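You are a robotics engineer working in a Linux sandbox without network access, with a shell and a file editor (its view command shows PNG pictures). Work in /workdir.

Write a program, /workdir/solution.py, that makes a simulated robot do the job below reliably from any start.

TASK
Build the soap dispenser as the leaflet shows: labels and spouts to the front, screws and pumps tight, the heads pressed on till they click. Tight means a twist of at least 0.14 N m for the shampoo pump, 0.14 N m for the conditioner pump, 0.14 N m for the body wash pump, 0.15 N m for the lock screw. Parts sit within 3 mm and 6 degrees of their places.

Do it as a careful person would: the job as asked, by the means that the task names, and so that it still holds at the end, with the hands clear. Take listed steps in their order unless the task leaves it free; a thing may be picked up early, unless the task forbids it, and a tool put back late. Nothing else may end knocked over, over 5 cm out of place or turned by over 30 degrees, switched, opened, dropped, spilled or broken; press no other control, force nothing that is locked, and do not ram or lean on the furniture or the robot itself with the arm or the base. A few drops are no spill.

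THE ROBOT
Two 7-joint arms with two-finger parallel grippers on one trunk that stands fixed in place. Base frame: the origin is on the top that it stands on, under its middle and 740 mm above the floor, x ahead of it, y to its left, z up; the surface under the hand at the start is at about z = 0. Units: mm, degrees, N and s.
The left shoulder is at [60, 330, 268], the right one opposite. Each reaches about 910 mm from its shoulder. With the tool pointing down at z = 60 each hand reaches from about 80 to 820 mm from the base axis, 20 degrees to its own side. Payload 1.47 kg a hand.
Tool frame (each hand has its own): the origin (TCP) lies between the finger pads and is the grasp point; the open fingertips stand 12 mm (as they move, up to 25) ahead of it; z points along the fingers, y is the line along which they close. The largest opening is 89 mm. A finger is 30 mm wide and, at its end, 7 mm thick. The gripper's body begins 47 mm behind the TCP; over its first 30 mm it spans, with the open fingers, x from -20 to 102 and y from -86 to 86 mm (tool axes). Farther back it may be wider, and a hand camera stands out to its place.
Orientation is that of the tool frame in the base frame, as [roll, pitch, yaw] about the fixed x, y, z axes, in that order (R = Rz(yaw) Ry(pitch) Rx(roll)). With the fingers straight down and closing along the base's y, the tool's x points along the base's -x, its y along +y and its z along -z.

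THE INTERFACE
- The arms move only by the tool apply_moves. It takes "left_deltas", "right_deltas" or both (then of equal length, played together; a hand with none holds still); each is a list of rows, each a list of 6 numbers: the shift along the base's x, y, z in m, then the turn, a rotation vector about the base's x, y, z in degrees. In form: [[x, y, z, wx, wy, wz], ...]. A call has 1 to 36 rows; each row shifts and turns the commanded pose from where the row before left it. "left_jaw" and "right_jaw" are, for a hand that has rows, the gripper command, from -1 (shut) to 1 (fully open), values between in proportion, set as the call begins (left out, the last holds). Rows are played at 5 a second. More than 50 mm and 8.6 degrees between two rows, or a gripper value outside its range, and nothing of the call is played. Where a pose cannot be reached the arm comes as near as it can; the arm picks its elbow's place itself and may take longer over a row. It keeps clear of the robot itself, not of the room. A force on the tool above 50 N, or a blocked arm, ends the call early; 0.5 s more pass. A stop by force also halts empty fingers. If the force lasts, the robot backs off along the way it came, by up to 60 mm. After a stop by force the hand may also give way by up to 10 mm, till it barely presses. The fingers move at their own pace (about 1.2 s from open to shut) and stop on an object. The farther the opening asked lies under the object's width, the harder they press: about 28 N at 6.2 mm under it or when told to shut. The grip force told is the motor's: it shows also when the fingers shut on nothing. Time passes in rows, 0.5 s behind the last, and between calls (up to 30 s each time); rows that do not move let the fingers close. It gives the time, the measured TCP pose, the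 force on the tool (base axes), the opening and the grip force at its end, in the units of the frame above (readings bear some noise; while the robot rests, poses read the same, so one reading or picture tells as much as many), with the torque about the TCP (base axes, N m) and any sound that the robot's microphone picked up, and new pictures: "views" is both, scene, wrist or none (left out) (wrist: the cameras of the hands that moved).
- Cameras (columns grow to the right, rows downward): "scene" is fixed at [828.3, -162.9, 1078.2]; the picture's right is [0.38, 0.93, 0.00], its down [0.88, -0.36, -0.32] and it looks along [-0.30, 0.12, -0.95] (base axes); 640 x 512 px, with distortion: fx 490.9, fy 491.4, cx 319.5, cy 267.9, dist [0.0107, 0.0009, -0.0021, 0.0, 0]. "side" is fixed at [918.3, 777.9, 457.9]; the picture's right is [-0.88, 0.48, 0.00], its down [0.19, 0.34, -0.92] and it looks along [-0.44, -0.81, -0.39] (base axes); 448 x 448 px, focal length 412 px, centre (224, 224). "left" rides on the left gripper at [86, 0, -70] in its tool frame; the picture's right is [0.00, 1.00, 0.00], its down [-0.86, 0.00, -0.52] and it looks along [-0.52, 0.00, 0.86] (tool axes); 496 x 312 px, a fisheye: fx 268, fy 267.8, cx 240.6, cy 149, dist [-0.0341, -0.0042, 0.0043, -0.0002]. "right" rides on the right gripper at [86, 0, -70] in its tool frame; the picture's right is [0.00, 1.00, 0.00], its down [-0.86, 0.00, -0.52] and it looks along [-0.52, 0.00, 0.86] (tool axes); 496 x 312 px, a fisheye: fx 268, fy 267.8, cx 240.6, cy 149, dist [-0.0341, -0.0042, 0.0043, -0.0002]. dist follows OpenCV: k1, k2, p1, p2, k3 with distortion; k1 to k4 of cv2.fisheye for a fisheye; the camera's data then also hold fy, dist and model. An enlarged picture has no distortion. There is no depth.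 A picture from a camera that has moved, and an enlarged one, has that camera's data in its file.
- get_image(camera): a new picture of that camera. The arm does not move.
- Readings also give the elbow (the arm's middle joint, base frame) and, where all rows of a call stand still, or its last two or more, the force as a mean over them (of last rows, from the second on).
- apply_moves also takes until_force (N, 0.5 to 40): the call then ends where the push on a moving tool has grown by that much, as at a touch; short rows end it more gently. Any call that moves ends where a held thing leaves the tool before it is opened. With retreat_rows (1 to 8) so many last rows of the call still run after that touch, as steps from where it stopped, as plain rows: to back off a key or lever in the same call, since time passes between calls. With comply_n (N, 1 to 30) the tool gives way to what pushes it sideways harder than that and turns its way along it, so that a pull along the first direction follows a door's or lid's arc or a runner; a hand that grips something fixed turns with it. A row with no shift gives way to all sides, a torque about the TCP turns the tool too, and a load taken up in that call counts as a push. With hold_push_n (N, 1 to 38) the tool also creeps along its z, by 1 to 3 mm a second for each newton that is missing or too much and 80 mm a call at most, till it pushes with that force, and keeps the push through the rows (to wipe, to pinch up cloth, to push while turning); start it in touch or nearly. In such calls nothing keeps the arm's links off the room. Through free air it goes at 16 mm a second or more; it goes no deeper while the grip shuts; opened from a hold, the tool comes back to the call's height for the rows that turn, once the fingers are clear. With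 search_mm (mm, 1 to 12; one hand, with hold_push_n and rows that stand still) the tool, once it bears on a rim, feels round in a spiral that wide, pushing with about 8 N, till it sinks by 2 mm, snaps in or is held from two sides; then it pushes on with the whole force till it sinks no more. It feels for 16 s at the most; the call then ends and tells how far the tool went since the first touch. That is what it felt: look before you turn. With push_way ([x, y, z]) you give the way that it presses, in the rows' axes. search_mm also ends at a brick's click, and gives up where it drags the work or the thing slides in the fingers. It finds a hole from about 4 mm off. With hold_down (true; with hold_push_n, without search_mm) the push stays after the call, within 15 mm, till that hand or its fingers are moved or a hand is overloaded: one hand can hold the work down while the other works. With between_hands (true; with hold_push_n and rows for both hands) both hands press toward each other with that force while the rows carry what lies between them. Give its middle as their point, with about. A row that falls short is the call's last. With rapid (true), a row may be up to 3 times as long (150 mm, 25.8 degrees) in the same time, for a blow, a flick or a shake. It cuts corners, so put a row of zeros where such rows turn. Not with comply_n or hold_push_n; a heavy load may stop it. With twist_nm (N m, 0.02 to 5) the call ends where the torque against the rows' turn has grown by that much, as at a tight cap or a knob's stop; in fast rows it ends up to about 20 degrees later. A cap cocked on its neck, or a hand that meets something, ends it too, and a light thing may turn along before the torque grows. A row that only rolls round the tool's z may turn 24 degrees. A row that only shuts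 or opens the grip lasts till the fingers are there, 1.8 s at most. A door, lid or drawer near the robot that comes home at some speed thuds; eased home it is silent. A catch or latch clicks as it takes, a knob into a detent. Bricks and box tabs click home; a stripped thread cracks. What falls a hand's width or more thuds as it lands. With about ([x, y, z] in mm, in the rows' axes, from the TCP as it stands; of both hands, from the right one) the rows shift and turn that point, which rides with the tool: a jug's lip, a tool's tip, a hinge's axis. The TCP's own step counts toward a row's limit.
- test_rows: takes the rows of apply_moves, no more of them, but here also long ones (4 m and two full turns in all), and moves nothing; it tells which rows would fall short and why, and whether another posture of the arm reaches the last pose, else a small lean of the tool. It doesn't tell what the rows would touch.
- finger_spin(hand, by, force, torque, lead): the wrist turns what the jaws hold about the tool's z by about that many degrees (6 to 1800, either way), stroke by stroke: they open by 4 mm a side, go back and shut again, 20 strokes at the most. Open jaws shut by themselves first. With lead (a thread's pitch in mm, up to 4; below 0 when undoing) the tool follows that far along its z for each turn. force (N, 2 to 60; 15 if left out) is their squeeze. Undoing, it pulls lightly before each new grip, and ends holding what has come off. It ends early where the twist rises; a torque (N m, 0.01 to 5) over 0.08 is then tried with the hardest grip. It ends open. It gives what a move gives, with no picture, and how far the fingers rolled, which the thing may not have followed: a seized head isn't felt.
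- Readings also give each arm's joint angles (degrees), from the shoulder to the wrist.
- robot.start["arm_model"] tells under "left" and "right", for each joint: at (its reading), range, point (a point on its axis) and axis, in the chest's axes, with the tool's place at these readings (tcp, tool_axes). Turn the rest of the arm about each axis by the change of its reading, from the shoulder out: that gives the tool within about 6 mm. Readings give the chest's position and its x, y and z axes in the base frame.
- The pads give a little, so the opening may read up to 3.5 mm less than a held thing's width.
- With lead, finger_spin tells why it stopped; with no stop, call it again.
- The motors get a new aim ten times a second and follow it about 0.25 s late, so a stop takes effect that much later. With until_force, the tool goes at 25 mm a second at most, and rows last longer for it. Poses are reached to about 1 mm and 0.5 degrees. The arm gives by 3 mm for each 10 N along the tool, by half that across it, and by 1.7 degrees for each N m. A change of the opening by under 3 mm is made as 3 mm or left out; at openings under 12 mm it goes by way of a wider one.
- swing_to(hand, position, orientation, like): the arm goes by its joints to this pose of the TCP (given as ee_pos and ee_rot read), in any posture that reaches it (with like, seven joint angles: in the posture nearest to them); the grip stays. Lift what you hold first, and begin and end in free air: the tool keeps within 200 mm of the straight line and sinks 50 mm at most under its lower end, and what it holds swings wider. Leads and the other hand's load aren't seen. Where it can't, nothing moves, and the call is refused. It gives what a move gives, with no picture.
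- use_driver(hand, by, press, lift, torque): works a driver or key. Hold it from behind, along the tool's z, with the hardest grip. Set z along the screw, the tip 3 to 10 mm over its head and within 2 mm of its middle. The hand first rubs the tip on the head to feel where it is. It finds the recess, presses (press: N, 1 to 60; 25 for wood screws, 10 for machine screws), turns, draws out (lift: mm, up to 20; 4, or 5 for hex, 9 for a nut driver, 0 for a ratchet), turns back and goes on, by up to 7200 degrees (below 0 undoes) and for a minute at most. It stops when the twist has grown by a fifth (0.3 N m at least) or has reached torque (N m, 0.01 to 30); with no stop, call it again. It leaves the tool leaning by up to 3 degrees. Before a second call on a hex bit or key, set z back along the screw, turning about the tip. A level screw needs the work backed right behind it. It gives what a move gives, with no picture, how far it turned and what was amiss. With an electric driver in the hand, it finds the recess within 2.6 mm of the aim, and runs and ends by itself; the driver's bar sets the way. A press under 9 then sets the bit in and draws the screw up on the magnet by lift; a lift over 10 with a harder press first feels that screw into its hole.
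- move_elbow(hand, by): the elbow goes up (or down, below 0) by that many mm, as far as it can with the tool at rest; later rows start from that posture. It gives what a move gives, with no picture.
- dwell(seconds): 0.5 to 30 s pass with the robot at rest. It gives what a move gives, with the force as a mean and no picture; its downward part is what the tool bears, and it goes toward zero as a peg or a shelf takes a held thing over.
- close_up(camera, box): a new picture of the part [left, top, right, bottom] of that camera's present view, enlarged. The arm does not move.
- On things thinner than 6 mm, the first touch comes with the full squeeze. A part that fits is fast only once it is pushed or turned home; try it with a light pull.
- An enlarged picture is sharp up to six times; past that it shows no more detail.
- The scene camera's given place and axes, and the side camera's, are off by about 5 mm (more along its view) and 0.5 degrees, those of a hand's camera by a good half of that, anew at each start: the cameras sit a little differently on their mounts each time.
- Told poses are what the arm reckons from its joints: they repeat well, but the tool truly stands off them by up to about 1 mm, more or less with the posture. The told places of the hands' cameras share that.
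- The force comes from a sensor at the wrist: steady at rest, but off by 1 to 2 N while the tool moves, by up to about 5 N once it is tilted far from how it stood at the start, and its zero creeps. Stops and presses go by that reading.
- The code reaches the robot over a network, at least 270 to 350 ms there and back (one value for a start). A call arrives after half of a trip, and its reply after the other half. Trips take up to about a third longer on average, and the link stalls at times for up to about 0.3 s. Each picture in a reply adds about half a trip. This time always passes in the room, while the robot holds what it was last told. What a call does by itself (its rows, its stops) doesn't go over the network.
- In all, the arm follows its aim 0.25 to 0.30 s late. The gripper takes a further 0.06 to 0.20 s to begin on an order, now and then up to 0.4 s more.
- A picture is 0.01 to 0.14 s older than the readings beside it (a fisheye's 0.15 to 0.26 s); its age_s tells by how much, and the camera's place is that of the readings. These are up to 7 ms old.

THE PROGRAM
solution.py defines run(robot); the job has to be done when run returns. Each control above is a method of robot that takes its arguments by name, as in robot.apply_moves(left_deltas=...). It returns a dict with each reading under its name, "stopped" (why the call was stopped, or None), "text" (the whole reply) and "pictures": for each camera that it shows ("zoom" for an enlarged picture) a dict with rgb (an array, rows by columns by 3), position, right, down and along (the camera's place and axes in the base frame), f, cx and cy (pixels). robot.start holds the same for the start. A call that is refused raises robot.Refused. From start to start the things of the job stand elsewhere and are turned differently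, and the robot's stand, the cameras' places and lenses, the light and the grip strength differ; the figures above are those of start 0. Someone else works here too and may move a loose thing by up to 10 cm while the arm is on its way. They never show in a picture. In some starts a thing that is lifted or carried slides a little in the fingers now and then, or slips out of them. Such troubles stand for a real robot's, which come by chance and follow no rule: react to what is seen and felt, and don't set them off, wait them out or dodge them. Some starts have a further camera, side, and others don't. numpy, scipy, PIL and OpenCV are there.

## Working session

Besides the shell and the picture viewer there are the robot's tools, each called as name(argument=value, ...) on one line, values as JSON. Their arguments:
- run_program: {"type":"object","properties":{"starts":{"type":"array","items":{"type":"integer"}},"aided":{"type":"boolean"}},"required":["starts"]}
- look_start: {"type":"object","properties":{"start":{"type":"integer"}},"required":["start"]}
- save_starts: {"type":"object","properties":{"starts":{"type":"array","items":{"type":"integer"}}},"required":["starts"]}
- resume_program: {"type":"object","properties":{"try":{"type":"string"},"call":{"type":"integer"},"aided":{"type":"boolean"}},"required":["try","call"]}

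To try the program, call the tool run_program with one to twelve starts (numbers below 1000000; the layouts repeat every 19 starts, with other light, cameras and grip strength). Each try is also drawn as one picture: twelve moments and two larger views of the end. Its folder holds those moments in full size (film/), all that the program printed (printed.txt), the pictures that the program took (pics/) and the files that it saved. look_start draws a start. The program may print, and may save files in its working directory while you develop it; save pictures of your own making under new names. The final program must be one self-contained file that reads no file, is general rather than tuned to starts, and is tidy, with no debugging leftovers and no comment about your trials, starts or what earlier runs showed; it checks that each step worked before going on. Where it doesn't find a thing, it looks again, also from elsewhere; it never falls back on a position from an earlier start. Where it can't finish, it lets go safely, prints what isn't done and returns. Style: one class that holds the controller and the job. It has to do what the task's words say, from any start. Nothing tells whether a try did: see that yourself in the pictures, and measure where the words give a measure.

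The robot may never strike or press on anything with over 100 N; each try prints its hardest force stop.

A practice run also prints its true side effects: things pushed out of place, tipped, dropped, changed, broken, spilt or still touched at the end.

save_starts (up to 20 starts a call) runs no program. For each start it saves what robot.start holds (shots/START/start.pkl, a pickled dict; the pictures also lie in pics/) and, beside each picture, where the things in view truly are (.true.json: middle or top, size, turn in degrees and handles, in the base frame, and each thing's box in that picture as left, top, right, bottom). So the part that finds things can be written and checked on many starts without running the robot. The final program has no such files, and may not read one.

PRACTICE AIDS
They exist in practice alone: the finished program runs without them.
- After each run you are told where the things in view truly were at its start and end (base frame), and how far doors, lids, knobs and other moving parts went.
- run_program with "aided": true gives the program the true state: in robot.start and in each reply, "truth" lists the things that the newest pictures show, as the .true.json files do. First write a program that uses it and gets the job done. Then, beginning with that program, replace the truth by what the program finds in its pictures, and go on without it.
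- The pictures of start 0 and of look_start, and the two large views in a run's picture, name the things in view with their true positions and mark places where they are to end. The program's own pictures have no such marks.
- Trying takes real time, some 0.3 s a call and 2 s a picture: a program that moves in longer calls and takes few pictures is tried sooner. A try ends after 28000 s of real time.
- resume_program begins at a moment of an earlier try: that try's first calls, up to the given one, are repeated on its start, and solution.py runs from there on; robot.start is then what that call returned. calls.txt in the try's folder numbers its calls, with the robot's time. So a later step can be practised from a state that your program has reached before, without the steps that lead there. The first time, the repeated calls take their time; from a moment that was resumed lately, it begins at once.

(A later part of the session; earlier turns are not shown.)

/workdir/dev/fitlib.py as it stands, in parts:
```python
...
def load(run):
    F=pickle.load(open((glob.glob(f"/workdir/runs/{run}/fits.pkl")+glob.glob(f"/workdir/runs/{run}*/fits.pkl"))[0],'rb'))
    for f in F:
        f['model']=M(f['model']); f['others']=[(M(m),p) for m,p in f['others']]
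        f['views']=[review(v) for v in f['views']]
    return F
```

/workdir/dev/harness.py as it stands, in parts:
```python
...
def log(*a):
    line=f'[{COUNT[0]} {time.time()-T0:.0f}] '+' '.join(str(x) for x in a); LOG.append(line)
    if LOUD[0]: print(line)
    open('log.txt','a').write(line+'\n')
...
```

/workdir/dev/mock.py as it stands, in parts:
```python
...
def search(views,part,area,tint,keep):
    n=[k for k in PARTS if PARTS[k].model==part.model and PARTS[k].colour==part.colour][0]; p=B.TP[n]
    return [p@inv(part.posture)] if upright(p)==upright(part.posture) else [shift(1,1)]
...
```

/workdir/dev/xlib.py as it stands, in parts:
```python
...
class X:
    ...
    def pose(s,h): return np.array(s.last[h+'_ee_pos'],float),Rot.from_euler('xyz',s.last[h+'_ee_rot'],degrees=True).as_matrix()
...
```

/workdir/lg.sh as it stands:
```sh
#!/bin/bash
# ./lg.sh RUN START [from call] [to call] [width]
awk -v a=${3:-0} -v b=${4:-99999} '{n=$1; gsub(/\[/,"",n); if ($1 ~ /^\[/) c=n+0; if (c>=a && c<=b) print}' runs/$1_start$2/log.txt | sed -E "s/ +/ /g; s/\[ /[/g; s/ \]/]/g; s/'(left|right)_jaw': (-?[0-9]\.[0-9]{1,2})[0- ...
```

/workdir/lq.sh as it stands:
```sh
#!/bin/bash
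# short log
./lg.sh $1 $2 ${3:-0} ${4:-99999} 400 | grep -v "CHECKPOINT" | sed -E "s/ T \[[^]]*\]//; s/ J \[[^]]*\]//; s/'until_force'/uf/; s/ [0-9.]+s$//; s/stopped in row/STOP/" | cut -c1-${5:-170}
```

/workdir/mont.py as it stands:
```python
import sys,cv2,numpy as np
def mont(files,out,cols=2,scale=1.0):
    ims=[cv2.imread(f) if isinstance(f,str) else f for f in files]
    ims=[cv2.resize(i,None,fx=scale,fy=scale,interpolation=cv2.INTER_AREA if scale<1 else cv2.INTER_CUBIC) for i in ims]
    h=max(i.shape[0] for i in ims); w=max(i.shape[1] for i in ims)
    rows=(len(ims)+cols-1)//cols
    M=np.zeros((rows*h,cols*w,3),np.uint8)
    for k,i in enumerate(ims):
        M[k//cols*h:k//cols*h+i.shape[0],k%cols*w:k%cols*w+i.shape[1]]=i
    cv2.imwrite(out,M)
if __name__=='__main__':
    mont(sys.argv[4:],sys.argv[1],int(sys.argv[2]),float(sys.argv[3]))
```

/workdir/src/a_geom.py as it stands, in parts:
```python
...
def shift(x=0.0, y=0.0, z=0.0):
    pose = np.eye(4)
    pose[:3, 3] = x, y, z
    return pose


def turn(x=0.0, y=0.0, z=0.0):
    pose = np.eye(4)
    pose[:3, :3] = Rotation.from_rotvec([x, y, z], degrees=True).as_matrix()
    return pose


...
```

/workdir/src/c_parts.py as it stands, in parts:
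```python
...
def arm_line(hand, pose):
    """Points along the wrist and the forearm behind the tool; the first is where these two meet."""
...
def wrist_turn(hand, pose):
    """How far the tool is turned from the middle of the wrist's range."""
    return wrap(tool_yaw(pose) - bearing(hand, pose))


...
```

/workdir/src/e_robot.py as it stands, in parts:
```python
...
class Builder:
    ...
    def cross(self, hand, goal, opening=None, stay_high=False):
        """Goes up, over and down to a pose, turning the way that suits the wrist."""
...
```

```bash
cd /workdir; ./lq.sh 016 106 25 42 150 | grep -v "^[0-9]* [lr] "; ./lq.sh 016 106 25 100 150 | grep -E "short|FAILED|fit|TRUE" | tail -12 | cut -c1-120; echo; ./lq.sh 016 95 25 52 150 | grep -v "^[0-9]* [lr] " | grep -v "find \(orange\|green\|blue\)"
```

```text
25 mount right [2.66 0.03 3.12 0.09 -0.41 1.04] stand [538.77 96.67 0. -17.57 0.] [0.83 0.8 0.71 0.81]
25 find yoke [533.98 -264.65 14. 89.07 0.] [0.9 0.9 0.7 0.63]
25 find grid [590.56 319.44 4. 90.76 0.] [0.95 0.79 0.75 0.7]
25 find pan [609.73 -265.54 4. 88.5 0.] [0.8 0.79 0.65 0.61]
25 find key [642.39 449.45 4. 90.4 0.] [0.73 0.62 0.61 0.57]
25 find orange flask [440.35 -177.65 4. -1.12 0.] [0.82 0.54 0.53 0.48]
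25 find green flask [437.61 -347.01 4. -1.72 0.] [0.83 0.47 0.45 0.37]
25 find blue flask [438.97 -262.48 4. -1.89 0.] [0.81 0.52 0.34 0.31]
25 find orange pump [430.55 357.09 11. 0. 0.] [0.61 0.59 0.37 0.34]
25 find orange pump [430.55 357.09 11. 0. 0.] [0.61 0.49 0.39 0.36]
25 find orange pump [670.01 477.14 18.94 -76.64 89.56] [0.36 0.35 0.31 0.25]
25 find green pump [429.83 413.07 11. 0. 0.] [0.62 0.39 0.38 0.36]
25 find green pump [429.79 413.07 11. 0. 0.] [0.62 0.38 0.38 0.36]
25 find green pump [360.12 346.9 17.1 68.8 90.65] [0.47 0.41 0.39 0.32]
25 find blue pump [431.39 301.11 11. 0. 0.] [0.62 0.35 0.32 0.31]
25 find blue pump [431.35 301.08 11. 0. 0.] [0.63 0.35 0.32 0.31]
25 find blue pump [654.18 -190.3 13.12 -90.96 86.54] [0.49 0.4 0.37 0.37]
25 find orange head [505.74 393.61 4. -0.39 0.] [0.76 0.53 0.44 0.41]
25 find green head [507.34 273.44 4. 0. 0.] [0.73 0.55 0.45 0.4]
25 find blue head [506.21 333.91 4. 0.42 0.] [0.75 0.53 0.48 0.43]
25 STEP the drip pan t92
25 PLAN pan right w2.8 take 0.3 lean 0 wound 82 cost 0.1 
27 fit0 pan [615.43 -265.43 4. 89.11 0.] d [0.26 -5.7 0. 0. 0. 0.61] score 0.84
32 TRUE drip pan [615.0, -265.0, 31.0] 89.0 tilt 0
33 TRUE drip pan [529.0, 64.0, 55.0] -17.0 tilt 0
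34 TRUE drip pan [529.0, 64.0, 56.0] -17.0 tilt 0
34 slid pan [2.61 -0.16 0.28 0.03 2.23 0.01] 0.4650432050571992 0.6305434559977735
34 moved 5.7
34 fit1 held pan [531.78 62.66 48.46 -17.31 2.43] d [2.61 -0.16 0.28 0.03 2.23 0.01] score 0.63
34 fit2 stand [539.56 95.86 0. -17.49 0.] d [1. -0.53 0. 0. 0. 0.08] score 0.82
35 TRUE drip pan [527.0, 65.0, 34.0] -18.0 tilt 2
36 TRUE drip pan [527.0, 65.0, 24.0] -18.0 tilt 2
37 TRUE drip pan [527.0, 65.0, 25.0] -18.0 tilt 2
37 moved 1.2
37 fit3 held pan [530.64 62.8 17.58 -17.7 0.04] d [1.12 -0.05 0.12 0.09 -0.14 -0.11] score 0.69
37 fit4 stand [539.15 95.9 0. -17.57 0.] d [-0.4 -0.09 0. 0. 0. -0.08] score 0.80
38 TRUE drip pan [526.0, 64.0, 25.0] -18.0 tilt 2
39 TRUE drip pan [526.0, 65.0, 24.0] -18.0 tilt 2
39 short pan [0. 0.] 6.8
40 TRUE drip pan [524.0, 65.0, 26.0] -18.0 tilt 3
41 TRUE drip pan [524.0, 65.0, 24.0] -18.0 tilt 2
41 short pan [-0.9 0.] 7.5
42 TRUE drip pan [526.0, 65.0, 26.0] -17.0 tilt 2
87 fit5 held pan [527.97 63.39 48.5 -17.86 0.08] d [0.02 0.1 0.05 0.12 0.04 -0.19] score 0.61
87 fit6 stand [539.44 95.93 0. -17.51 0.] d [0.27 0.11 0. 0. 0. 0.06] score 0.82
88 TRUE drip pan [527.0, 65.0, 35.0] -18.0 tilt 1
89 TRUE drip pan [527.0, 65.0, 25.0] -17.0 tilt 1
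90 fit7 held pan [526.42 64.66 18.2 -17.85 0.65] d [-4.47 -0.12 0.42 0.07 -0.85 -0.42] score 0.79
90 fit8 stand [539.11 95.83 0. -17.57 0.] d [-0.28 -0.19 0. 0. 0. -0.06] score 0.82
91 TRUE drip pan [529.0, 64.0, 25.0] -17.0 tilt 1
92 TRUE drip pan [529.0, 64.0, 18.0] -17.0 tilt 1
92 short pan [0. 0.] 1.4
93 TRUE drip pan [529.0, 64.0, 17.0] -17.0 tilt 0
95 fit9 pan [528.73 63.19 9.5 -17.89 0.] d [-0.04 -0.25 -0.5 0. 0. -0.32] score 0.82
99 fit10 grid [587.02 319.7 4. -88.22 0.] d [-0.31 -3.54 0. 0. 0. 1.01] score 0.89

25 TRUE drip pan [554.0, -394.0, 11.0] 83.0 tilt 0
26 fit0 pan [556.93 -360.16 4. 81.22 0.] d [-5.38 6.8 0. 0. 0. -1.22] score 0.27
30 examined [557.93 -362.68 4.6 82.48 0.52] 0.38
30 fit1 examined [557.69 -362.66 4.28 82.42 0.4] d [-7.76 5.71 0.28 0. -0.4 -0.02] score 0.40
30 FAILED the drip pan the pan is not where it should be
36 find stand [495.46 10.74 0. 102.23 0.] [0.93 0.93 0.73 0.68]
36 find pump tray [496.74 304.46 0. 92.46 0.] [0.79 0.79 0.55 0.51]
36 find flask tray [475.25 -345.18 0. 82.7 0.] [0.8 0.79 0.79 0.62]
36 find yoke [490.3 -346.25 14. 82.68 0.] [0.89 0.89 0.84 0.73]
36 find grid [552.44 266.53 4. 92.46 0.] [0.96 0.95 0.8 0.78]
36 find key [601.15 398.99 4. 92.38 0.] [0.65 0.65 0.57 0.57]
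36 find key [601.16 398.96 4. 92.72 0.] [0.66 0.65 0.57 0.55]
36 find pan [551.54 -392.96 4. 83.25 0.] [0.78 0.73 0.7 0.56]
36 PLAN pan right w2.8 take 0.4 lean 0 wound -89 cost 0.1 
38 fit2 pan [552.59 -394.03 4. -97.34 0.] d [0.94 1.18 0. 0. 0. -0.59] score 0.76
42 TRUE drip pan [553.0, -394.0, 11.0] 83.0 tilt 0
43 TRUE drip pan [553.0, -394.0, 31.0] 83.0 tilt 0
44 TRUE drip pan [530.0, 14.0, 55.0] -78.0 tilt 0
45 TRUE drip pan [530.0, 17.0, 56.0] -78.0 tilt 0
46 moved 1.4
46 fit3 held pan [528.88 17.78 48.78 102. 0.31] d [-1.18 -0.2 -0.04 -0.06 0.29 -0.23] score 0.61
46 fit4 stand [496.12 10.97 0. 102.17 0.] d [0.09 -0.69 0. 0. 0. -0.06] score 0.62
47 TRUE drip pan [530.0, 15.0, 34.0] -78.0 tilt 0
48 TRUE drip pan [530.0, 16.0, 24.0] -78.0 tilt 0
49 moved 1.4
49 fit5 held pan [529.47 17.38 17.6 102.22 0.65] d [-0.84 -0.4 -0.12 -0.19 0.61 -0.02] score 0.72
49 fit6 stand [495.82 10.92 0. 102.24 0.] d [0.02 0.3 0. 0. 0. 0.08] score 0.71
51 TRUE drip pan [530.0, 16.0, 17.0] -78.0 tilt 0
51 short pan [0. 0.] 0.3
```

```bash
cd /workdir; for f in runs/01[3-6]_start*/log.txt; do python3 - $f <<'E'
import sys,re,json,numpy as np
L=open(sys.argv[1]).read().split('\n')
for i,l in enumerate(L):
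    m=re.search(r'\] slid (.*?) (\[.*\]) (\S+) (\S+)',l)
    if m and 'screw' not in m[1] and 'key' not in m[1]:
        tr=[x for x in L[max(0,i-8):i] if 'TRUE' in x][-1:]
        ft=[x for x in L[i:i+3] if 'held' in x][:1]
        sh=[re.search(r'(\S+)$',x)[1] for x in L[i:i+30] if '] short' in x][:3]
        print(sys.argv[1][5:-8],m[1],np.round([float(v) for v in m[2][1:-1].split()],1),f'{float(m[3]):.2f}>{float(m[4]):.2f}','|',*[re.search(r'\[[^\]]*\] \S+ tilt.*',x[12:])[0] for x in tr],'|',*[re.search(r'held [a-z ]*(\[.*?\])',x)[1] for x in ft],sh)
E
done | sed -E 's/ +/ /g'
```

```text
013_start39 orange flask [ 0.4 0. -15. -0. -0.3 0. ] 0.62>0.79 | [496.0, -60.0, 103.0] 112.0 tilt 0 | [496.05 -58.88 39.75 111.89 0.37] ['5.6', '-0.4']
013_start43 blue flask [ 1.3 -0.1 1.3 0.1 -1.2 -0. ] 0.73>0.83 | [504.0, -73.0, 117.0] -84.0 tilt 0 | [504.09 -74.83 54.79 -83.87 1.24] ['8.3', '-0.1']
013_start47 blue pump [-9.4 0. 1.1 0. 5.2 -0. ] 0.60>0.81 | [493.0, 46.0, 242.0] 67.0 tilt 6 | [485.27 50.11 172.18 -27.12 6.11] ['2.6', '0.8']
014_start59 green flask [-1. 0.1 -2.3 0.1 0.2 -0.1] 0.61>0.77 | [483.0, 15.0, 118.0] 22.0 tilt 0 | [482.37 14.56 55.33 22. 0.36] ['6.6', '6.6', '6.7']
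014_start60 grid [-0.4 0.5 -4.2 0.1 -0.5 0.1] 0.45>0.88 | [453.0, 37.0, 67.0] -171.0 tilt 0 | [453.07 37.96 55.12 9.38 0.4 ] ['0.2']
014_start60 blue flask [-1.1 -0.2 -5. -0.1 0.4 -0. ] 0.64>0.82 | [508.0, 99.0, 112.0] 10.0 tilt 1 | [507.31 100.91 49.46 9.54 0.42] ['5.9', '6.5', '6.3']
014_start65 yoke [ 0.9 0. 1.4 -0. -0.5 0. ] 0.77>0.86 | [473.0, 40.0, 144.0] -36.0 tilt 0 | [472.58 39.09 140.44 -35.76 0.47] ['19.6', '19.6', '20.1']
014_start66 orange flask [ 1.1 -0.3 -1.8 -0.1 -0.8 -0. ] 0.70>0.82 | [606.0, -15.0, 115.0] 153.0 tilt 0 | [605.82 -14.95 54.64 152.69 0.02] ['2.9', '2.8', '3.1']
014_start66 orange flask [-0.6 -0. -2.4 -0. 0.4 -0. ] 0.71>0.79 | [607.0, -15.0, 84.0] 153.0 tilt 0 | [606.84 -15.07 24.15 152.74 0.08] ['2.9', '2.8', '3.1']
014_start67 blue flask [ 0.9 -0.1 -10.4 -0.2 -1.1 -0. ] 0.61>0.81 | [583.0, -143.0, 108.0] -83.0 tilt 0 | [ 584.88 -143.14 44.45 -82.65 0.91] ['5.4', '6.0', '6.0']
014_start68 orange flask [ 0.3 -0.4 2.7 -0.2 1.2 -0.1] 0.72>0.83 | [485.0, 132.0, 88.0] -17.0 tilt 0 | [483.52 131.69 27.08 -17.18 1.43] ['2.1', '2.1', '2.1']
014_start68 green flask [ 3.2 -0.5 0.3 -0.2 -1.3 -0.1] 0.77>0.85 | [544.0, 114.0, 88.0] -17.0 tilt 0 | [543.01 113.46 23.73 -17.42 0.23] ['-1.0']
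014_start68 blue flask [ 1. -0.6 1.3 -0.1 0.1 0. ] 0.68>0.84 | [603.0, 94.0, 119.0] -17.0 tilt 0 | [602.33 94.02 54.78 -17.35 0.38] ['-1.0']
014_start72 pan [-0.9 -0.2 -5.8 -0.1 -0.4 0. ] 0.51>0.78 | [545.0, -76.0, 50.0] 145.0 tilt 2 | [545.61 -76.5 42.12 145.25 0.23] ['-0.5']
014_start72 blue flask [ 3.1 -0. 0.7 -0. -1.9 0. ] 0.77>0.85 | [463.0, -85.0, 117.0] 145.0 tilt 0 | [460.93 -83.11 54.58 145.05 1.92] ['8.2', '7.6', '9.4']
014_start72 blue flask [ 1.3 -0.1 -2.1 -0.1 -0.9 0. ] 0.65>0.86 | [463.0, -85.0, 114.0] 145.0 tilt 1 | [460.5 -84.04 52.38 144.86 1.19] ['8.8', '8.5', '10.6']
014_start72 blue flask [-3.6 0.1 -1.4 0.1 2.3 -0. ] 0.77>0.89 | [466.0, -86.0, 86.0] 145.0 tilt 2 | [469.22 -88.58 23.04 145.15 2.7 ] ['0.3']
014_start74 orange flask [-0.2 -0. -3. -0.1 0.3 0. ] 0.71>0.81 | [578.0, 126.0, 115.0] -111.0 tilt 0 | [ 577.79 126.86 51.15 -111.69 0.31] ['5.6', '6.0', '5.9']
014_start74 blue flask [-0.2 0. -4.4 -0.1 -0.2 -0. ] 0.60>0.82 | [533.0, 13.0, 114.0] -111.0 tilt 0 | [ 533.2 12.36 49.83 -111.39 0.18] ['5.5', '5.7', '5.9']
014_start74 blue flask [ 1.5 0. -3.8 0.1 -1.8 -0. ] 0.65>0.82 | [449.0, -229.0, 103.0] 89.0 tilt 2 | [ 449.06 -226.45 40.84 89.19 2.31] []
014_start75 blue flask [-1.6 -0.5 -1.4 0. -0. -0.1] 0.50>0.74 | [601.0, -75.0, 117.0] 32.0 tilt 0 | [599.85 -73.24 55.04 31.62 0.67] ['10.1', '10.1', '10.0']
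014_start75 blue flask [ 2.6 -0.5 -0.7 -0.1 -1.5 -0. ] 0.55>0.68 | [601.0, -75.0, 86.0] 31.0 tilt 0 | [602.68 -72.4 23.58 30.5 1.1 ] ['10.1', '10.1', '10.0']
014_start75 blue flask [-4.6 0. -0.8 0.1 1.4 0. ] 0.59>0.78 | [597.0, -75.0, 118.0] 31.0 tilt 1 | [594.33 -74.74 54.04 31.26 1.56] ['7.6', '5.5', '7.1']
015_start85 green flask [-0.4 -0. -2.3 -0. 0.4 0. ] 0.74>0.86 | [550.0, 14.0, 116.0] 153.0 tilt 1 | [550.18 14.57 54.37 153.24 0.38] ['2.1']
015_start85 green flask [-0.4 -0. -2.2 -0. 0.4 0. ] 0.72>0.88 | [551.0, 15.0, 85.0] 152.0 tilt 0 | [551.95 14.4 23.84 152.31 0.25] ['2.1']
015_start86 blue flask [ 1.6 0.1 -5.3 0.1 -2. -0. ] 0.63>0.85 | [584.0, -141.0, 112.0] -83.0 tilt 0 | [ 584.11 -142.71 49.09 -82.53 1.58] ['0.7']
015_start91 yoke [-1. 0.1 -1.6 0. 0.7 0. ] 0.72>0.88 | [513.0, -121.0, 174.0] 145.0 tilt 0 | [ 513.7 -121.71 171.56 -34.6 0.54] []
015_start91 yoke [-1. 0.1 -1.4 0. 0.6 0. ] 0.72>0.89 | [513.0, -120.0, 142.0] 145.0 tilt 0 | [ 514. -120.79 139.87 -34.63 0.5 ] ['1.2']
015_start93 grid [ 0.4 0.1 -2.2 0. -0.3 -0.1] 0.64>0.80 | [507.0, 87.0, 68.0] -112.0 tilt 0 | [506.06 87.56 56.97 68.19 0.23] ['0.1']
016_start101 orange flask [-1.7 0.1 0.9 0.1 1.2 -0. ] 0.78>0.86 | [538.0, -65.0, 118.0] 110.0 tilt 0 | [539.7 -64.76 54.66 110.51 0.24] ['-0.7']
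016_start101 green flask [-1.7 0.1 0.2 0.1 1.1 -0. ] 0.65>0.83 | [518.0, -7.0, 87.0] 110.0 tilt 0 | [518.9 -9.26 24.42 110.5 1.58] ['-0.1']
016_start101 blue flask [-1.1 0.2 -5.1 0.1 0.8 0. ] 0.69>0.83 | [496.0, 51.0, 113.0] 110.0 tilt 0 | [496.54 50.03 49.76 110.63 0.67] ['0.1']
016_start103 blue flask [ 0.1 -0.1 1.6 0.1 -0.2 0. ] 0.60>0.74 | [423.0, 75.0, 118.0] 144.0 tilt 0 | [422.54 76.52 53.51 143.82 0.65] ['1.8']
016_start103 blue flask [ 1.1 0. 2.2 0.1 -1.1 0. ] 0.76>0.84 | [421.0, 74.0, 88.0] 145.0 tilt 0 | [420.1 75.78 26.52 144.67 0.89] ['1.8']
016_start106 pan [ 2.6 -0.2 0.3 0. 2.2 0. ] 0.47>0.63 | [529.0, 64.0, 56.0] -17.0 tilt 0 | [531.78 62.66 48.46 -17.31 2.43] ['6.8', '7.5', '7.6']
016_start106 pan [-4.5 -0.1 0.4 0.1 -0.8 -0.4] 0.62>0.79 | [527.0, 65.0, 25.0] -17.0 tilt 1 | [526.42 64.66 18.2 -17.85 0.65] ['1.4']
016_start106 green flask [ 6.7 -0.2 2.8 -0. -8.7 -0. ] 0.63>0.81 | [453.0, -30.0, 102.0] -121.0 tilt 1 | [455.14 -25.31 40.89 59.94 8.18] []
016_start113 orange flask [-1.5 -0.1 0.8 -0.1 1.1 -0. ] 0.63>0.72 | [495.0, -140.0, 87.0] 31.0 tilt 0 | [ 494.69 -138.25 23.86 31.6 0.34] ['0.1']
016_start95 green flask [-0.5 0. 2.4 0.2 1.3 0. ] 0.62>0.78 | [359.0, -75.0, 63.0] -86.0 tilt 91 | [ 360.46 -135.15 63.95 -83.51 91.79] []
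016_start95 blue flask [ 2.8 -0.3 -2.1 -0. -1.3 0. ] 0.68>0.85 | [360.0, -123.0, 101.0] 90.0 tilt 1 | [ 359.45 -121.33 37.45 89.8 0.44] []
016_start96 green flask [-2.2 0.1 0.4 0.1 0.6 0.1] 0.66>0.87 | [376.0, -47.0, 64.0] -134.0 tilt 91 | [376.27 16.92 62.79 -32.75 89.8 ] []
016_start96 green flask [ 3.7 0.3 -1.2 0.2 -2.2 -0. ] 0.70>0.88 | [376.0, -35.0, 102.0] -1.0 tilt 3 | [370.48 -34.26 39.2 179.63 2.25] []
016_start96 green flask [-0.6 0. -5.5 0.1 0.7 -0. ] 0.53>0.78 | [474.0, -4.0, 112.0] 111.0 tilt 0 | [474.79 -4.06 49.66 111.34 0.94] ['0.7']Traceback (most recent call last):
  File "<stdin>", line 9, in <module>
TypeError: 'NoneType' object is not subscriptable
```

```bash
cd /workdir; cat > /tmp/wr.py <<'E'
import sys,re,glob,numpy as np
src=''.join(open(f'/workdir/src/{f}').read() for f in ('a_geom.py','b_vision.py','c_parts.py')); exec(src)
import pickle
AM=pickle.load(open('/workdir/shots/0/start.pkl','rb'))['arm_model']
def fk(h,J):
    m=AM[h]; T=np.eye(4)
    for p,a,q0,q in zip(m['point'],m['axis'],m['at'],J):
        T=T@shift(*p)@turn(*(np.array(a)*(q-q0)))@shift(*-np.array(p))
    t=shift(*m['tcp']); t[:3,:3]=np.array(m['tool_axes']).T
    return shift(z=268)@T@t
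def bend(hand,pose):
    j=arm_line(hand,pose); f=j[0]-j[-1]; f/=np.linalg.norm(f)
    n=np.cross([0,0,1],f); n/=np.linalg.norm(n); u=np.cross(n,f)
    return u@pose[:3,2], n@pose[:3,2]
rows=set()
for f in glob.glob('/workdir/runs/01[3-6]_start*/log.txt'):
    for l in open(f):
        m=re.search(r'\] +([lr]) .* l(\d+)\.\d F.* J (\[.*?\])',l)
        if m and int(m[2])>=20: rows.add((f[14:-8],m[1],tuple(np.round(np.array(eval(m[3]))/12).astype(int)*12),m[2]))
out=[]
for f,h,J,l in rows:
    h={'l':'left','r':'right'}[h]; p=fk(h,J); out.append((*np.round(bend(h,p),2),f,h[0],[int(x) for x in J],l,round(wrist_turn(h,p))))
seen=set()
for o in sorted(out):
    if o[2] not in seen and o[0]<.7: print(*o)
    seen.add(o[2])
E
python3 /tmp/wr.py | head -30
```

```text
-0.44 0.02 016_start98 r [-96, -60, 120, 132, -24, -60, 60] 51 0
-0.22 0.22 016_start95 r [24, 12, 0, 132, 132, 12, -144] 45 16
-0.06 -0.42 014_start59 l [12, 48, 48, 108, -48, -12, 0] 53 -23
-0.0 0.68 016_start96 r [-60, 48, 84, 156, -12, 0, -72] 40 49
0.18 0.73 016_start103 l [72, 48, -60, 132, -48, 12, 132] 52 58
0.27 0.73 016_start107 r [0, 0, 12, 144, 72, 48, -144] 44 66
0.31 -0.72 016_start113 l [-36, 72, 72, 108, -36, 24, -60] 45 -58
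0.37 -0.79 016_start106 l [-24, 36, 48, 120, 48, 36, -120] 47 -62
0.41 0.19 015_start91 r [-24, 0, 48, 132, 24, 24, 36] 20 -56
0.44 0.1 015_start84 r [36, 0, 12, 132, 12, 24, 72] 20 -83
0.5 -0.15 016_start105 r [12, 12, 12, 120, -24, 24, -48] 20 67
0.53 -0.05 015_start82 r [24, 12, 12, 120, -12, 24, -60] 20 68
0.53 -0.05 016_start101 r [24, 12, 12, 120, -12, 24, -60] 20 68
```

```bash
cd /workdir; ls runs/016_start96/snap* runs/016_start106/snap*; for s in 96 106; do grep -E "find (orange|green|blue) flask|FAILED|STEP|examined|PLAN|TRUE .*flask" runs/016_start$s/log.txt | sed -E 's/^\[([0-9]+) [0-9]+\] +/\1 /; s/ +/ /g; s/\.0,/,/g; s/\.0\]/]/g; s/ flask//g; s/the //g; s/([0-9]{2})\.[0-9]+/\1/g' | awk -v s=$s '(s==96&&$1>=214&&$1<=236&&/blue|body/)||(s==106&&$1>=128&&$1<=290&&!/find (blue|orange)/)' | cut -c1-70 | tr '\n' '|' | cut -c1-2600; echo; done
```

```text
runs/016_start106/snap_136_failed.jpg
runs/016_start106/snap_154_failed.jpg
runs/016_start106/snap_171_failed.jpg
runs/016_start106/snap_186_failed.jpg
runs/016_start106/snap_211_failed.jpg
runs/016_start106/snap_223_failed.jpg
runs/016_start106/snap_235_end.jpg
runs/016_start106/snap_84_failed.jpg
runs/016_start96/snap_100_failed.jpg
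runs/016_start96/snap_117_failed.jpg
runs/016_start96/snap_132_failed.jpg
runs/016_start96/snap_217_failed.jpg
runs/016_start96/snap_235_failed.jpg
runs/016_start96/snap_252_failed.jpg
runs/016_start96/snap_254_failed.jpg
runs/016_start96/snap_258_failed.jpg
runs/016_start96/snap_262_failed.jpg
runs/016_start96/snap_263_end.jpg
runs/016_start96/snap_83_failed.jpg
214 TRUE body wash [443, -167, 129] -25 tilt 30|215 TRUE body wash [504, -141, 28] -83 tilt 90|216 FAILED blue blue slipped out of fingers|222 find blue [432 183 4. -1.14 0. ] [0.41 0.33 0.31 0.25]|222 find blue [432 183 4. -0.85 0. ] [0.41 0.3 0.23 0.22]|222 find blue [637 180 21 176 84] [0.41 0.4 0.38 0.36]|234 find blue [ 557 -161 0. 4.63 0. ] [0.28 0.24 0.24 0.21]|234 find blue [ 557 -161 0. 4.86 0. ] [0.28 0.24 0.22 0.16]|234 find blue [582 416 29 -2.98 93] [0.23 0.22 0.21 0.2 ]|234 FAILED blue blue is not to be found|

131 TRUE shampoo [446, -180, 67] 89 tilt 0|132 TRUE shampoo [445, -180, 87] 89 tilt 0|133 TRUE shampoo [518, -176, 129] -53 tilt 30|134 TRUE shampoo [502, -233, 36] 0.0 tilt 90|134 TRUE body wash [434, -267, 67] 106 tilt 0|135 FAILED orange orange slipped out of fingers|141 find green [ 437 -347 4. -2.08 0. ] [0.83 0.8 0.65 0.47]|153 FAILED orange orange is not to be found|158 find green [ 437 -347 4. -1.91 0. ] [0.83 0.83 0.62 0.47]|170 FAILED orange orange is not to be found|172 STEP green t498|175 PLAN green right w46 take 0.4 lean 0 wound 92 cost 0.2 |181 TRUE conditioner [446, -350, 67] 89 tilt 0|182 TRUE conditioner [445, -350, 86] 89 tilt 0|183 TRUE conditioner [545, -47, 128] -40 tilt 30|184 TRUE conditioner [543, 8, 39] -107 tilt 75|185 TRUE conditioner [537, 6, 39] -107 tilt 75|185 FAILED green green slipped out of fingers|186 TRUE conditioner [535, 6, 39] -107 tilt 76|187 TRUE conditioner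 [529, 5, 38] -107 tilt 76|188 TRUE conditioner [520, 5, 38] -107 tilt 76|189 TRUE conditioner [519, 5, 38] -107 tilt 76|190 TRUE conditioner [518, 5, 38] -107 tilt 76|191 TRUE conditioner [517, 5, 38] -107 tilt 76|191 find green [526 29 0. -3.52 0. ] [0.31 0.27 0.26 0.25]|191 find green [525 18 0. -2.09 0. ] [0.26 0.25 0.21 0.16]|191 find green [508 -57 16 86 82] [0.54 0.45 0.44 0.44]|192 TRUE conditioner [501, 7, 37] -107 tilt 76|196 examined [489 -54 23 75 77] 0.58|196 fit20 examined [490 -54 24 81 77 ] d [-8.23 18 2.36 6. -4.94 -0.83|196 PLAN green left w46 take 2.6 lean 39 wound -67 cost 22 ASIDE [453 |206 TRUE conditioner [501, 6, 57] -107 tilt 76|207 TRUE conditioner [453, -29, 102] -121 tilt 1|208 TRUE conditioner [453, -30, 102] -121 tilt 1|209 TRUE conditioner [457, -27, 69] -121 tilt 7|210 TRUE conditioner [457, -27, 65] -121 tilt 7|210 FAILED green green met something as it was set down|212 TRUE conditioner [457, -27, 91] -121 tilt 7|213 TRUE conditioner [457, -27, 90] -121 tilt 7|214 TRUE conditioner [328, 539, 302] 37 tilt 37|219 TRUE conditioner [457, -27, 101] -121 tilt 7|221 TRUE conditioner [456, -27, 69] -120 tilt 7|222 TRUE conditioner [456, -27, 65] -120 tilt 7|222 FAILED green green met something as it was set down|224 TRUE conditioner [456, -27, 90] -120 tilt 7|225 TRUE conditioner [501, 6, 74] -110 tilt 84|227 TRUE conditioner [501, 5, 42] -110 tilt 84|229 TRUE conditioner [502, 6, 67] -110 tilt 84|231 TRUE conditioner [500, 5, 73] -113 tilt 84|233 TRUE conditioner [502, 6, 43] -114 tilt 84|234 TRUE conditioner [502, 6, 42] -115 tilt 84|235 TRUE conditioner [502, 6, 43] -114 tilt 84|
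```

```bash
cd /workdir; python3 mont.py /tmp/m1.png 2 1.0 runs/016_start96/snap_217_failed.jpg runs/016_start106/snap_136_failed.jpg runs/016_start106/snap_186_failed.jpg runs/016_start96/snap_83_failed.jpg; sed -n '1,/^def dark_spots/p' src/d_search.py; sed -n '/^def colour_share/,/^def shows/p' src/d_search.py; ls runs/016_start96/pics | wc -l;  ls runs/016_start96/pics | sed -n '60,75p'
```

```text
# ---------------------------------------------------------------- searching

def chroma(image):
    """Red and blue against green, whatever the brightness."""
    light = np.log(np.asarray(image, np.float32) + 6.0)
    return light[..., [0, 2]] - light[..., [1]]


def likeness(image, colour, tint):
    """How much pixels have a colour, from 0 to 1. Tint: the chroma of the bare table."""
    wanted = np.array(CHROMAS[colour], np.float32)
    size = np.linalg.norm(wanted)
    seen = chroma(image) - np.float32(tint)
    along, across = seen @ wanted / size ** 2, seen @ (wanted[::-1] * np.float32([1, -1])) / size ** 2
    return np.clip(2.5 * along - 0.5, 0, 1) * np.exp(-(across / (0.45 * np.maximum(along, 0.4))) ** 2)


def overhead(views, level, area, cell):
    """The views laid flat on a level, rows along x; also each cell's place and whether it is seen."""
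    xs, ys = (np.arange(low, high, cell) for low, high in area)
    places = np.stack(np.meshgrid(xs, ys, [level], indexing="ij"), -1)[:, :, 0]
    image, margin = np.zeros(places.shape, np.float32), np.zeros(places.shape[:2])
    for view in views:
        pixels = project(view, places)
        inside = np.minimum(pixels, np.array(view["image"].shape[1::-1]) - 1 - pixels).min(-1)
        better = inside > margin
        image[better], margin[better] = sample(view["image"], pixels)[better], inside[better]
    return image, places, margin > 2


def search(views, part, area, tint, keep, cell=1.6):
    """The likeliest places, as level poses on its floor, of a part that is somewhere in the area."""
    image, places, seen = overhead(views, part.floor + part.level, area, cell)
    shape = [cv2.getOptimalDFTSize(size) for size in seen.shape]
    spectrum = fft2(edge_field(image, 1.2) @ np.complex64([1, 1j]) * seen, shape)
    points, tangents, shown = contour(part.model, apply(inv(part.posture), [0, 0, 1e4]), cell)
    points, tangents = apply(part.posture, points), tangents @ part.posture[:3, :3].T
    near = shown & (np.abs(points[:, 2] - part.level) < 6) & (np.abs(tangents[:, 2]) < 0.2)
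    points, tangents = points[near], tangents[near]
    count = max(1, round(math.radians(part.period) * np.abs(points[:, :2]).max() / cell / 2.5))
    best, yaws = np.zeros(seen.shape), np.zeros(seen.shape)
    for yaw in np.arange(count) * part.period / count:
        cells = np.round(apply(turn(z=yaw), points)[:, :2] / cell).astype(int) % shape
        stencil = np.zeros(shape, np.complex64)
        np.add.at(stencil, tuple(cells.T), (apply(turn(z=yaw), tangents) @ [1, -1j, 0]) ** 2 / len(points))
        score = ifft2(spectrum * fft2(stencil).conj()).real[:len(seen), :seen.shape[1]]
        yaws[score > best] = yaw
        best = np.maximum(best, score)
    if part.colour:
        spread = 6 if upright(part.posture) else part.level / 2.5
        best *= cv2.GaussianBlur(likeness(image, part.colour, tint), (0, 0), spread / cell) + 0.2
    poses = []
    for _ in range(keep):
        index = np.unravel_index(np.argmax(best), best.shape)
        poses.append(flat(*places[index][:2], part.floor, yaws[index]))
        best[np.linalg.norm(places - places[index], axis=2) < (8 if upright(part.posture) else 16)] = 0
    return poses


def dark_spots(views, area, near, others, tint):
def colour_share(views, part, pose, tint):
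    """How much of a part's faces shows its colour."""
    shares = [np.zeros(1)]
    for view in views:
        eye = apply(inv(pose), view["pose"][:3, 3])
        solid = max(part.model, key=lambda s: s.width * s.depth * (s.high - s.low))
        rim, normals = outline(solid, 3.0)
        rings = [np.column_stack([rim - 2.5 * normals, np.full(len(rim), solid.high)]),
                 np.column_stack([rim, np.full(len(rim), solid.high - 5)])]
        points = np.vstack(rings)
        points = apply(pose, points[~hidden(part.model, points, eye)])
        points = points[in_sight(view, points)]
        if len(points):
            shares.append(likeness(sample(view["image"], project(view, points)), part.colour, tint))
    return float(np.concatenate(shares).mean())


def shows_label(view, pose):
192
114_right.png
116_right.json
116_right.png
118_right.json
118_right.png
122_left.json
122_left.png
124_left.json
124_left.png
125_zoom.json
125_zoom.png
128_zoom.json
128_zoom.png
129_zoom.json
129_zoom.png
130_zoom.json
```

View /tmp/m1.png

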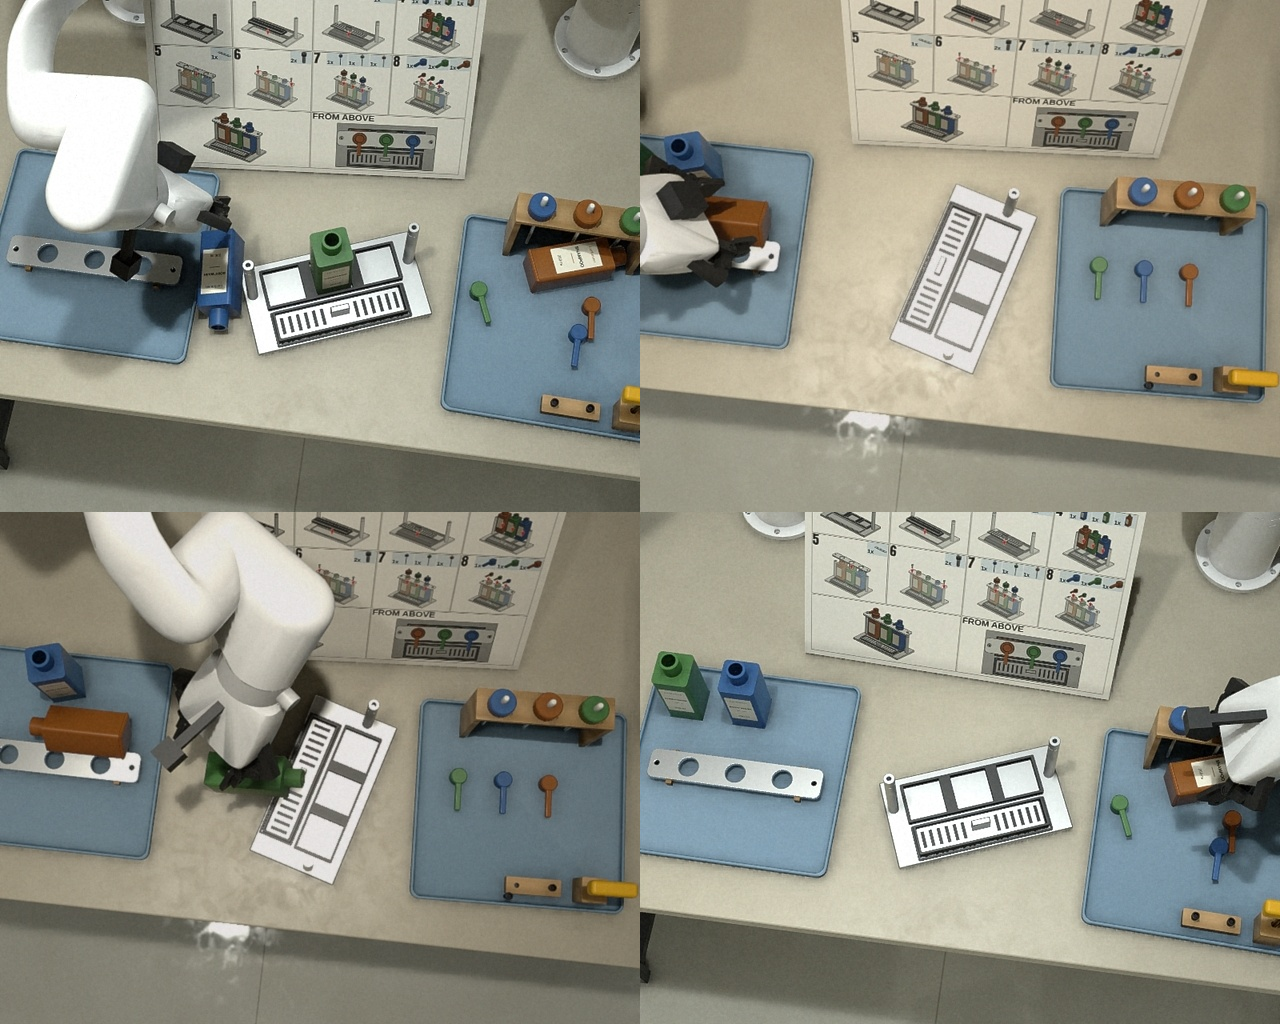

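```bash
cd /workdir; cat dev/s3.py | head -30; sed -n '/^def make_view/,/^def /p' src/b_vision.py | head -24; sed -n '/^def fit(/,/^def agreement/p' src/b_vision.py; sed -n '/^def agreement/,/^def cal/p' src/b_vision.py; cat runs/016_start96/pics/125_zoom.json | head -c 600; ls runs/016_start96/pics | grep -n zoom.png | tr '\n' ' ' | sed 's/_zoom.png//g' | cut -c1-600
```

```text
exec(open('/workdir/dev/scenes.py').read()); exec(open('/workdir/src/e_robot.py').read())
NM={'stand':'dispenser stand','yoke':'bottle yoke','grid':'drip grid','pan':'drip pan'}
for c,n in zip(COLOURS,('shampoo','conditioner','body wash')): NM.update({c+' flask':n+' flask',c+' pump':n+' pump',c+' head':n+' pump head'})
def true_places(s):
    T=truth(s); A,B=tray_truth(s); P={'pump tray':A,'flask tray':B@shift(0,15),'key':A@shift(90,-108,4)}
    for k,n in NM.items():
        t=T[n]; p=flat(*t['centre'][:2],t['foot_top_z'][0],t['yaw'])
        if 'head' in k: p=p@turn(z=-90)@shift(-17.5)
        P[k]=p
    return P
if __name__=='__main__':
  D=scene_sets(sys.argv[1] if len(sys.argv)>1 else '01[12]_*')
  for k,(s,P) in list(D.items())[int(sys.argv[2])::int(sys.argv[3])]:
    b=Builder.__new__(Builder); b.places={}; b.mounted={}; b.load=None; b.tint=None; TP=true_places(s); t=time.time()
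    last={}
    def note(w,name,*f): last[name]=f[0]
    b.note=note
    V=[make_view(p,np.eye(4)) for p in P]; b.mounts={}; [b.locate(V,n) for n in FIXTURES]; b.calibrate('scene',FIXTURES,[V],9); R=b.places['stand']; b.tint=table_tint(V,R)
    y=heading(TP['pump tray'][:2,3]-TP['flask tray'][:2,3])-heading(b.places['pump tray'][:2,3]-b.places['flask tray'][:2,3])
    C=shift(*TP['stand'][:3,3])@turn(z=y)@shift(*-R[:3,3]); out=[f"yaw{wrap(yaw_of(C@R)-yaw_of(TP['stand'])):.1f}"]
    for v in V: v['pose']=C@v['pose']
    for n in FIXTURES: b.places[n]=C@b.places[n]; last[n]=[(C@p,x) for p,x in last[n]]
    for n in PARTS:
        ok=n in FIXTURES or b.locate(V,n); ref=TP[n]
        f=last[n]; best=best_of(f); e=apart(best[0],ref); wrong=max([x[1] for x in f if apart(x[0],ref)>12 or ('pump tray' in n and abs(wrap(yaw_of(x[0])-yaw_of(ref)))>10)]+[0])
        out.append(f"{''.join(w[0] for w in n.split()) if ' ' in n else n[:2]}{best[1]*100:.0f}/{wrong*100:.0f}"+(f'!{e:.0f}' if e>(9 if n in FIXTURES else 3.5) or not ok else '')+(f'Y' if n!='stand' and PARTS[n].period and abs(wrap(yaw_of(best[0])-yaw_of(ref),PARTS[n].period))>4 else ''))
    sp=dark_spots(V,b.area('pump tray',margin=60),b.world(),b.tint); S=np.array([x['centre'][:2] for x in truth(s)['lock screw']])
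    print(k,' '.join(out),'spots',[int(np.linalg.norm(S-p[:2],axis=1).min()) for p in sp[:6]],f'{time.time()-t:.0f}s',flush=True)
def make_view(picture, mount, screens=()):
    """A picture with its camera's pose, corrected by mount. Screens: (model, pose) in its way."""
    told = camera_pose(picture)
    image = cv2.GaussianBlur(picture["rgb"].astype(np.float32), (0, 0), 0.9)
    noise = float(np.quantile(np.sqrt((np.diff(image, axis=1) ** 2).mean(2)), 0.4))
    return dict(picture, told=told, pose=told @ mount, image=image, noise=noise, screens=list(screens), fields={})


def shrunk(picture, factor):
def fit(views, model, pose, spans, others=(), step=1.0, pivot=None):
    """The pose near this one that suits the views best, and their agreement with it.

    The spans bound the six steps, which are taken about the pivot or else in a level frame.
    """
    pivot = flat(*pose[:3, 3], yaw_of(pose)) if pivot is None else pivot
    poses = [refine(views, model, start, pivot, spans, others, (1.2 * step, 0.8 * step, 0.6, 0.4, 0.4))
             for start in scan(views, model, pose, pivot, spans, step, others)]
    return best_of((each, agreement(views, model, each, others)) for each in poses)


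def best_of(fits):
    return max(fits, key=lambda each: each[1])


def calibrate(sightings):
    """Finds a camera's mount, and the level poses of things that stand on the table.

    A sighting is a model and a list of views, each with the model's pose as that view shows it.
    """
    marks = [(index, view, visible_edges(view, model, pose, 8.0)[0], pose)
             for index, (model, seen) in enumerate(sightings) for view, pose in seen]

    def unpack(values):
        return nudge(values[:6]), [flat(x, y, 0, yaw) for x, y, yaw in values[6:].reshape(-1, 3)]

    def errors(values):
        mount, poses = unpack(values)
        offsets = [(project(view, apply(poses[index], points), view["told"] @ mount)
                    - project(view, apply(pose, points))).ravel() / math.sqrt(len(points))
                   for index, view, points, pose in marks]
        return np.concatenate([*offsets, values[:6] * [0.03, 0.03, 0.02, 0.3, 0.3, 0.3]])

    starts = [(*seen[0][1][:2, 3], yaw_of(seen[0][1])) for _, seen in sightings]
    return unpack(least_squares(errors, np.append(np.zeros(6), starts)).x)
def agreement(views, model, pose, others=(), window=0.45):
    """The share of the model's visible edges that the views bear out."""
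    trusts = [np.zeros(5)]
    for view in views:
        points, pixels, normals = visible_edges(view, model, pose, spacing(model), others)
        if len(points):
            near = max(window / grain(view, apply(pose, points.mean(0))), 1.0)
            trusts.append(nearest_edges(view, pixels, normals, near)[1])
    return float(np.concatenate(trusts).mean())


def refine(views, model, pose, pivot, slack, others=(), windows=(1.5, 1.0, 0.7, 0.5, 0.4, 0.4)):
    """Draws a pose onto the nearest edges. Slack: how free each of its six steps is, 0 for fixed."""
    slack = np.asarray(slack, float)
    total = np.zeros(6)
    for window in windows:
        terms = [edge_terms(view, model, pose, pivot, window, others) for view in views]
        rows, offsets, weights = (np.concatenate(part) for part in zip(*terms))
        rows = rows * slack
        normal = rows.T @ (rows * 0.2 * weights[:, None]) + np.eye(6)
        step = np.linalg.solve(normal, rows.T @ (0.2 * weights * offsets) - total)
        total += step
        pose = stepped(pose, pivot, step * slack)
    return pose


def scan(views, model, pose, pivot, spans, step, others):
    """Tries a lattice of small steps (spans: six half widths) from a pose; gives the best three."""
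    lever = np.abs(apply(inv(pivot) @ pose, surface(model))).max()
    pitches = np.array([step] * 3 + [math.degrees(1.5 * step / lever)] * 3)
    axes = [pitch * np.arange(-count, count + 1) for pitch, count in zip(pitches, np.floor(spans / pitches + 0.3))]
    lattice = np.stack(np.meshgrid(*axes, indexing="ij"), -1).reshape(-1, 6).astype(np.float32)
    scores = np.zeros(len(lattice))
    for view in views:
        points, pixels, normals = visible_edges(view, model, pose, spacing(model), others)
        if len(points) < 5:
            continue
        every = slice(None, None, 1 + len(points) // 250)
        blur = round(max(0.6 * step / grain(view, apply(pose, points.mean(0))), 1.0), 1)
        if blur not in view["fields"]:
            view["fields"][blur] = edge_field(view["image"], blur)
        moves = motion(view, points[every], pose, pivot).astype(np.float32)
        for first in range(0, len(lattice), 4000):
            tried = pixels[every] + np.tensordot(lattice[first:first + 4000], moves, (1, 2))
            values = sample(view["fields"][blur], tried) * doubled(normals[every])
            scores[first:first + 4000] += np.maximum(values.sum(2), 0).sum(1) * every.step
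    poses = []
    while len(poses) < 3 and scores.max() >= 0:
        best = lattice[np.argmax(scores)]
        poses.append(stepped(pose, pivot, best))
        scores[(np.abs(lattice - best) <= 2.5 * pitches).all(1)] = -1
    return poses


def fit(views, model, pose, spans, others=(), step=1.0, pivot=None):
    """The pose near this one that suits the views best, and their agreement with it.

    The spans bound the six steps, which are taken about the pivot or else in a level frame.
    """
    pivot = flat(*pose[:3, 3], yaw_of(pose)) if pivot is None else pivot
    poses = [refine(views, model, start, pivot, spans, others, (1.2 * step, 0.8 * step, 0.6, 0.4, 0.4))
             for start in scan(views, model, pose, pivot, spans, step, others)]
    return best_of((each, agreement(views, model, each, others)) for each in poses)


def best_of(fits):
    return max(fits, key=lambda each: each[1])


def calibrate(sightings):
{"position": [1002.8, 48.0, 1373.9], "right": [-0.1357, 0.9908, 0.0], "down": [0.9167, 0.1255, -0.3794], "along": [-0.3759, -0.0515, -0.9252], "f": 1129.5, "cx": 326.3, "cy": 253.7, "age_s": 0.043}10:006 12:007 14:008 18:015 22:020 24:026 26:028 28:031 30:035 32:038 34:046 36:050 38:056 40:061 44:074 46:086 48:090 50:095 52:105 54:108 56:109 58:110 70:125 72:128 74:129 76:130 88:145 90:150 92:152 94:162 96:165 98:166 100:167 102:170 104:172 106:176 108:184 110:192 112:194 114:197 116:207 118:214 120:217 122:219 124:221 126:229 128:232 130:238 132:240 134:243 136:254 138:257 140:258 142:259 154:273 156:276 158:277 160:278 172:292 174:294 176:295 178:296 180:297 182:298 184:300 186:301 188:302 190:303 192:304 
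```

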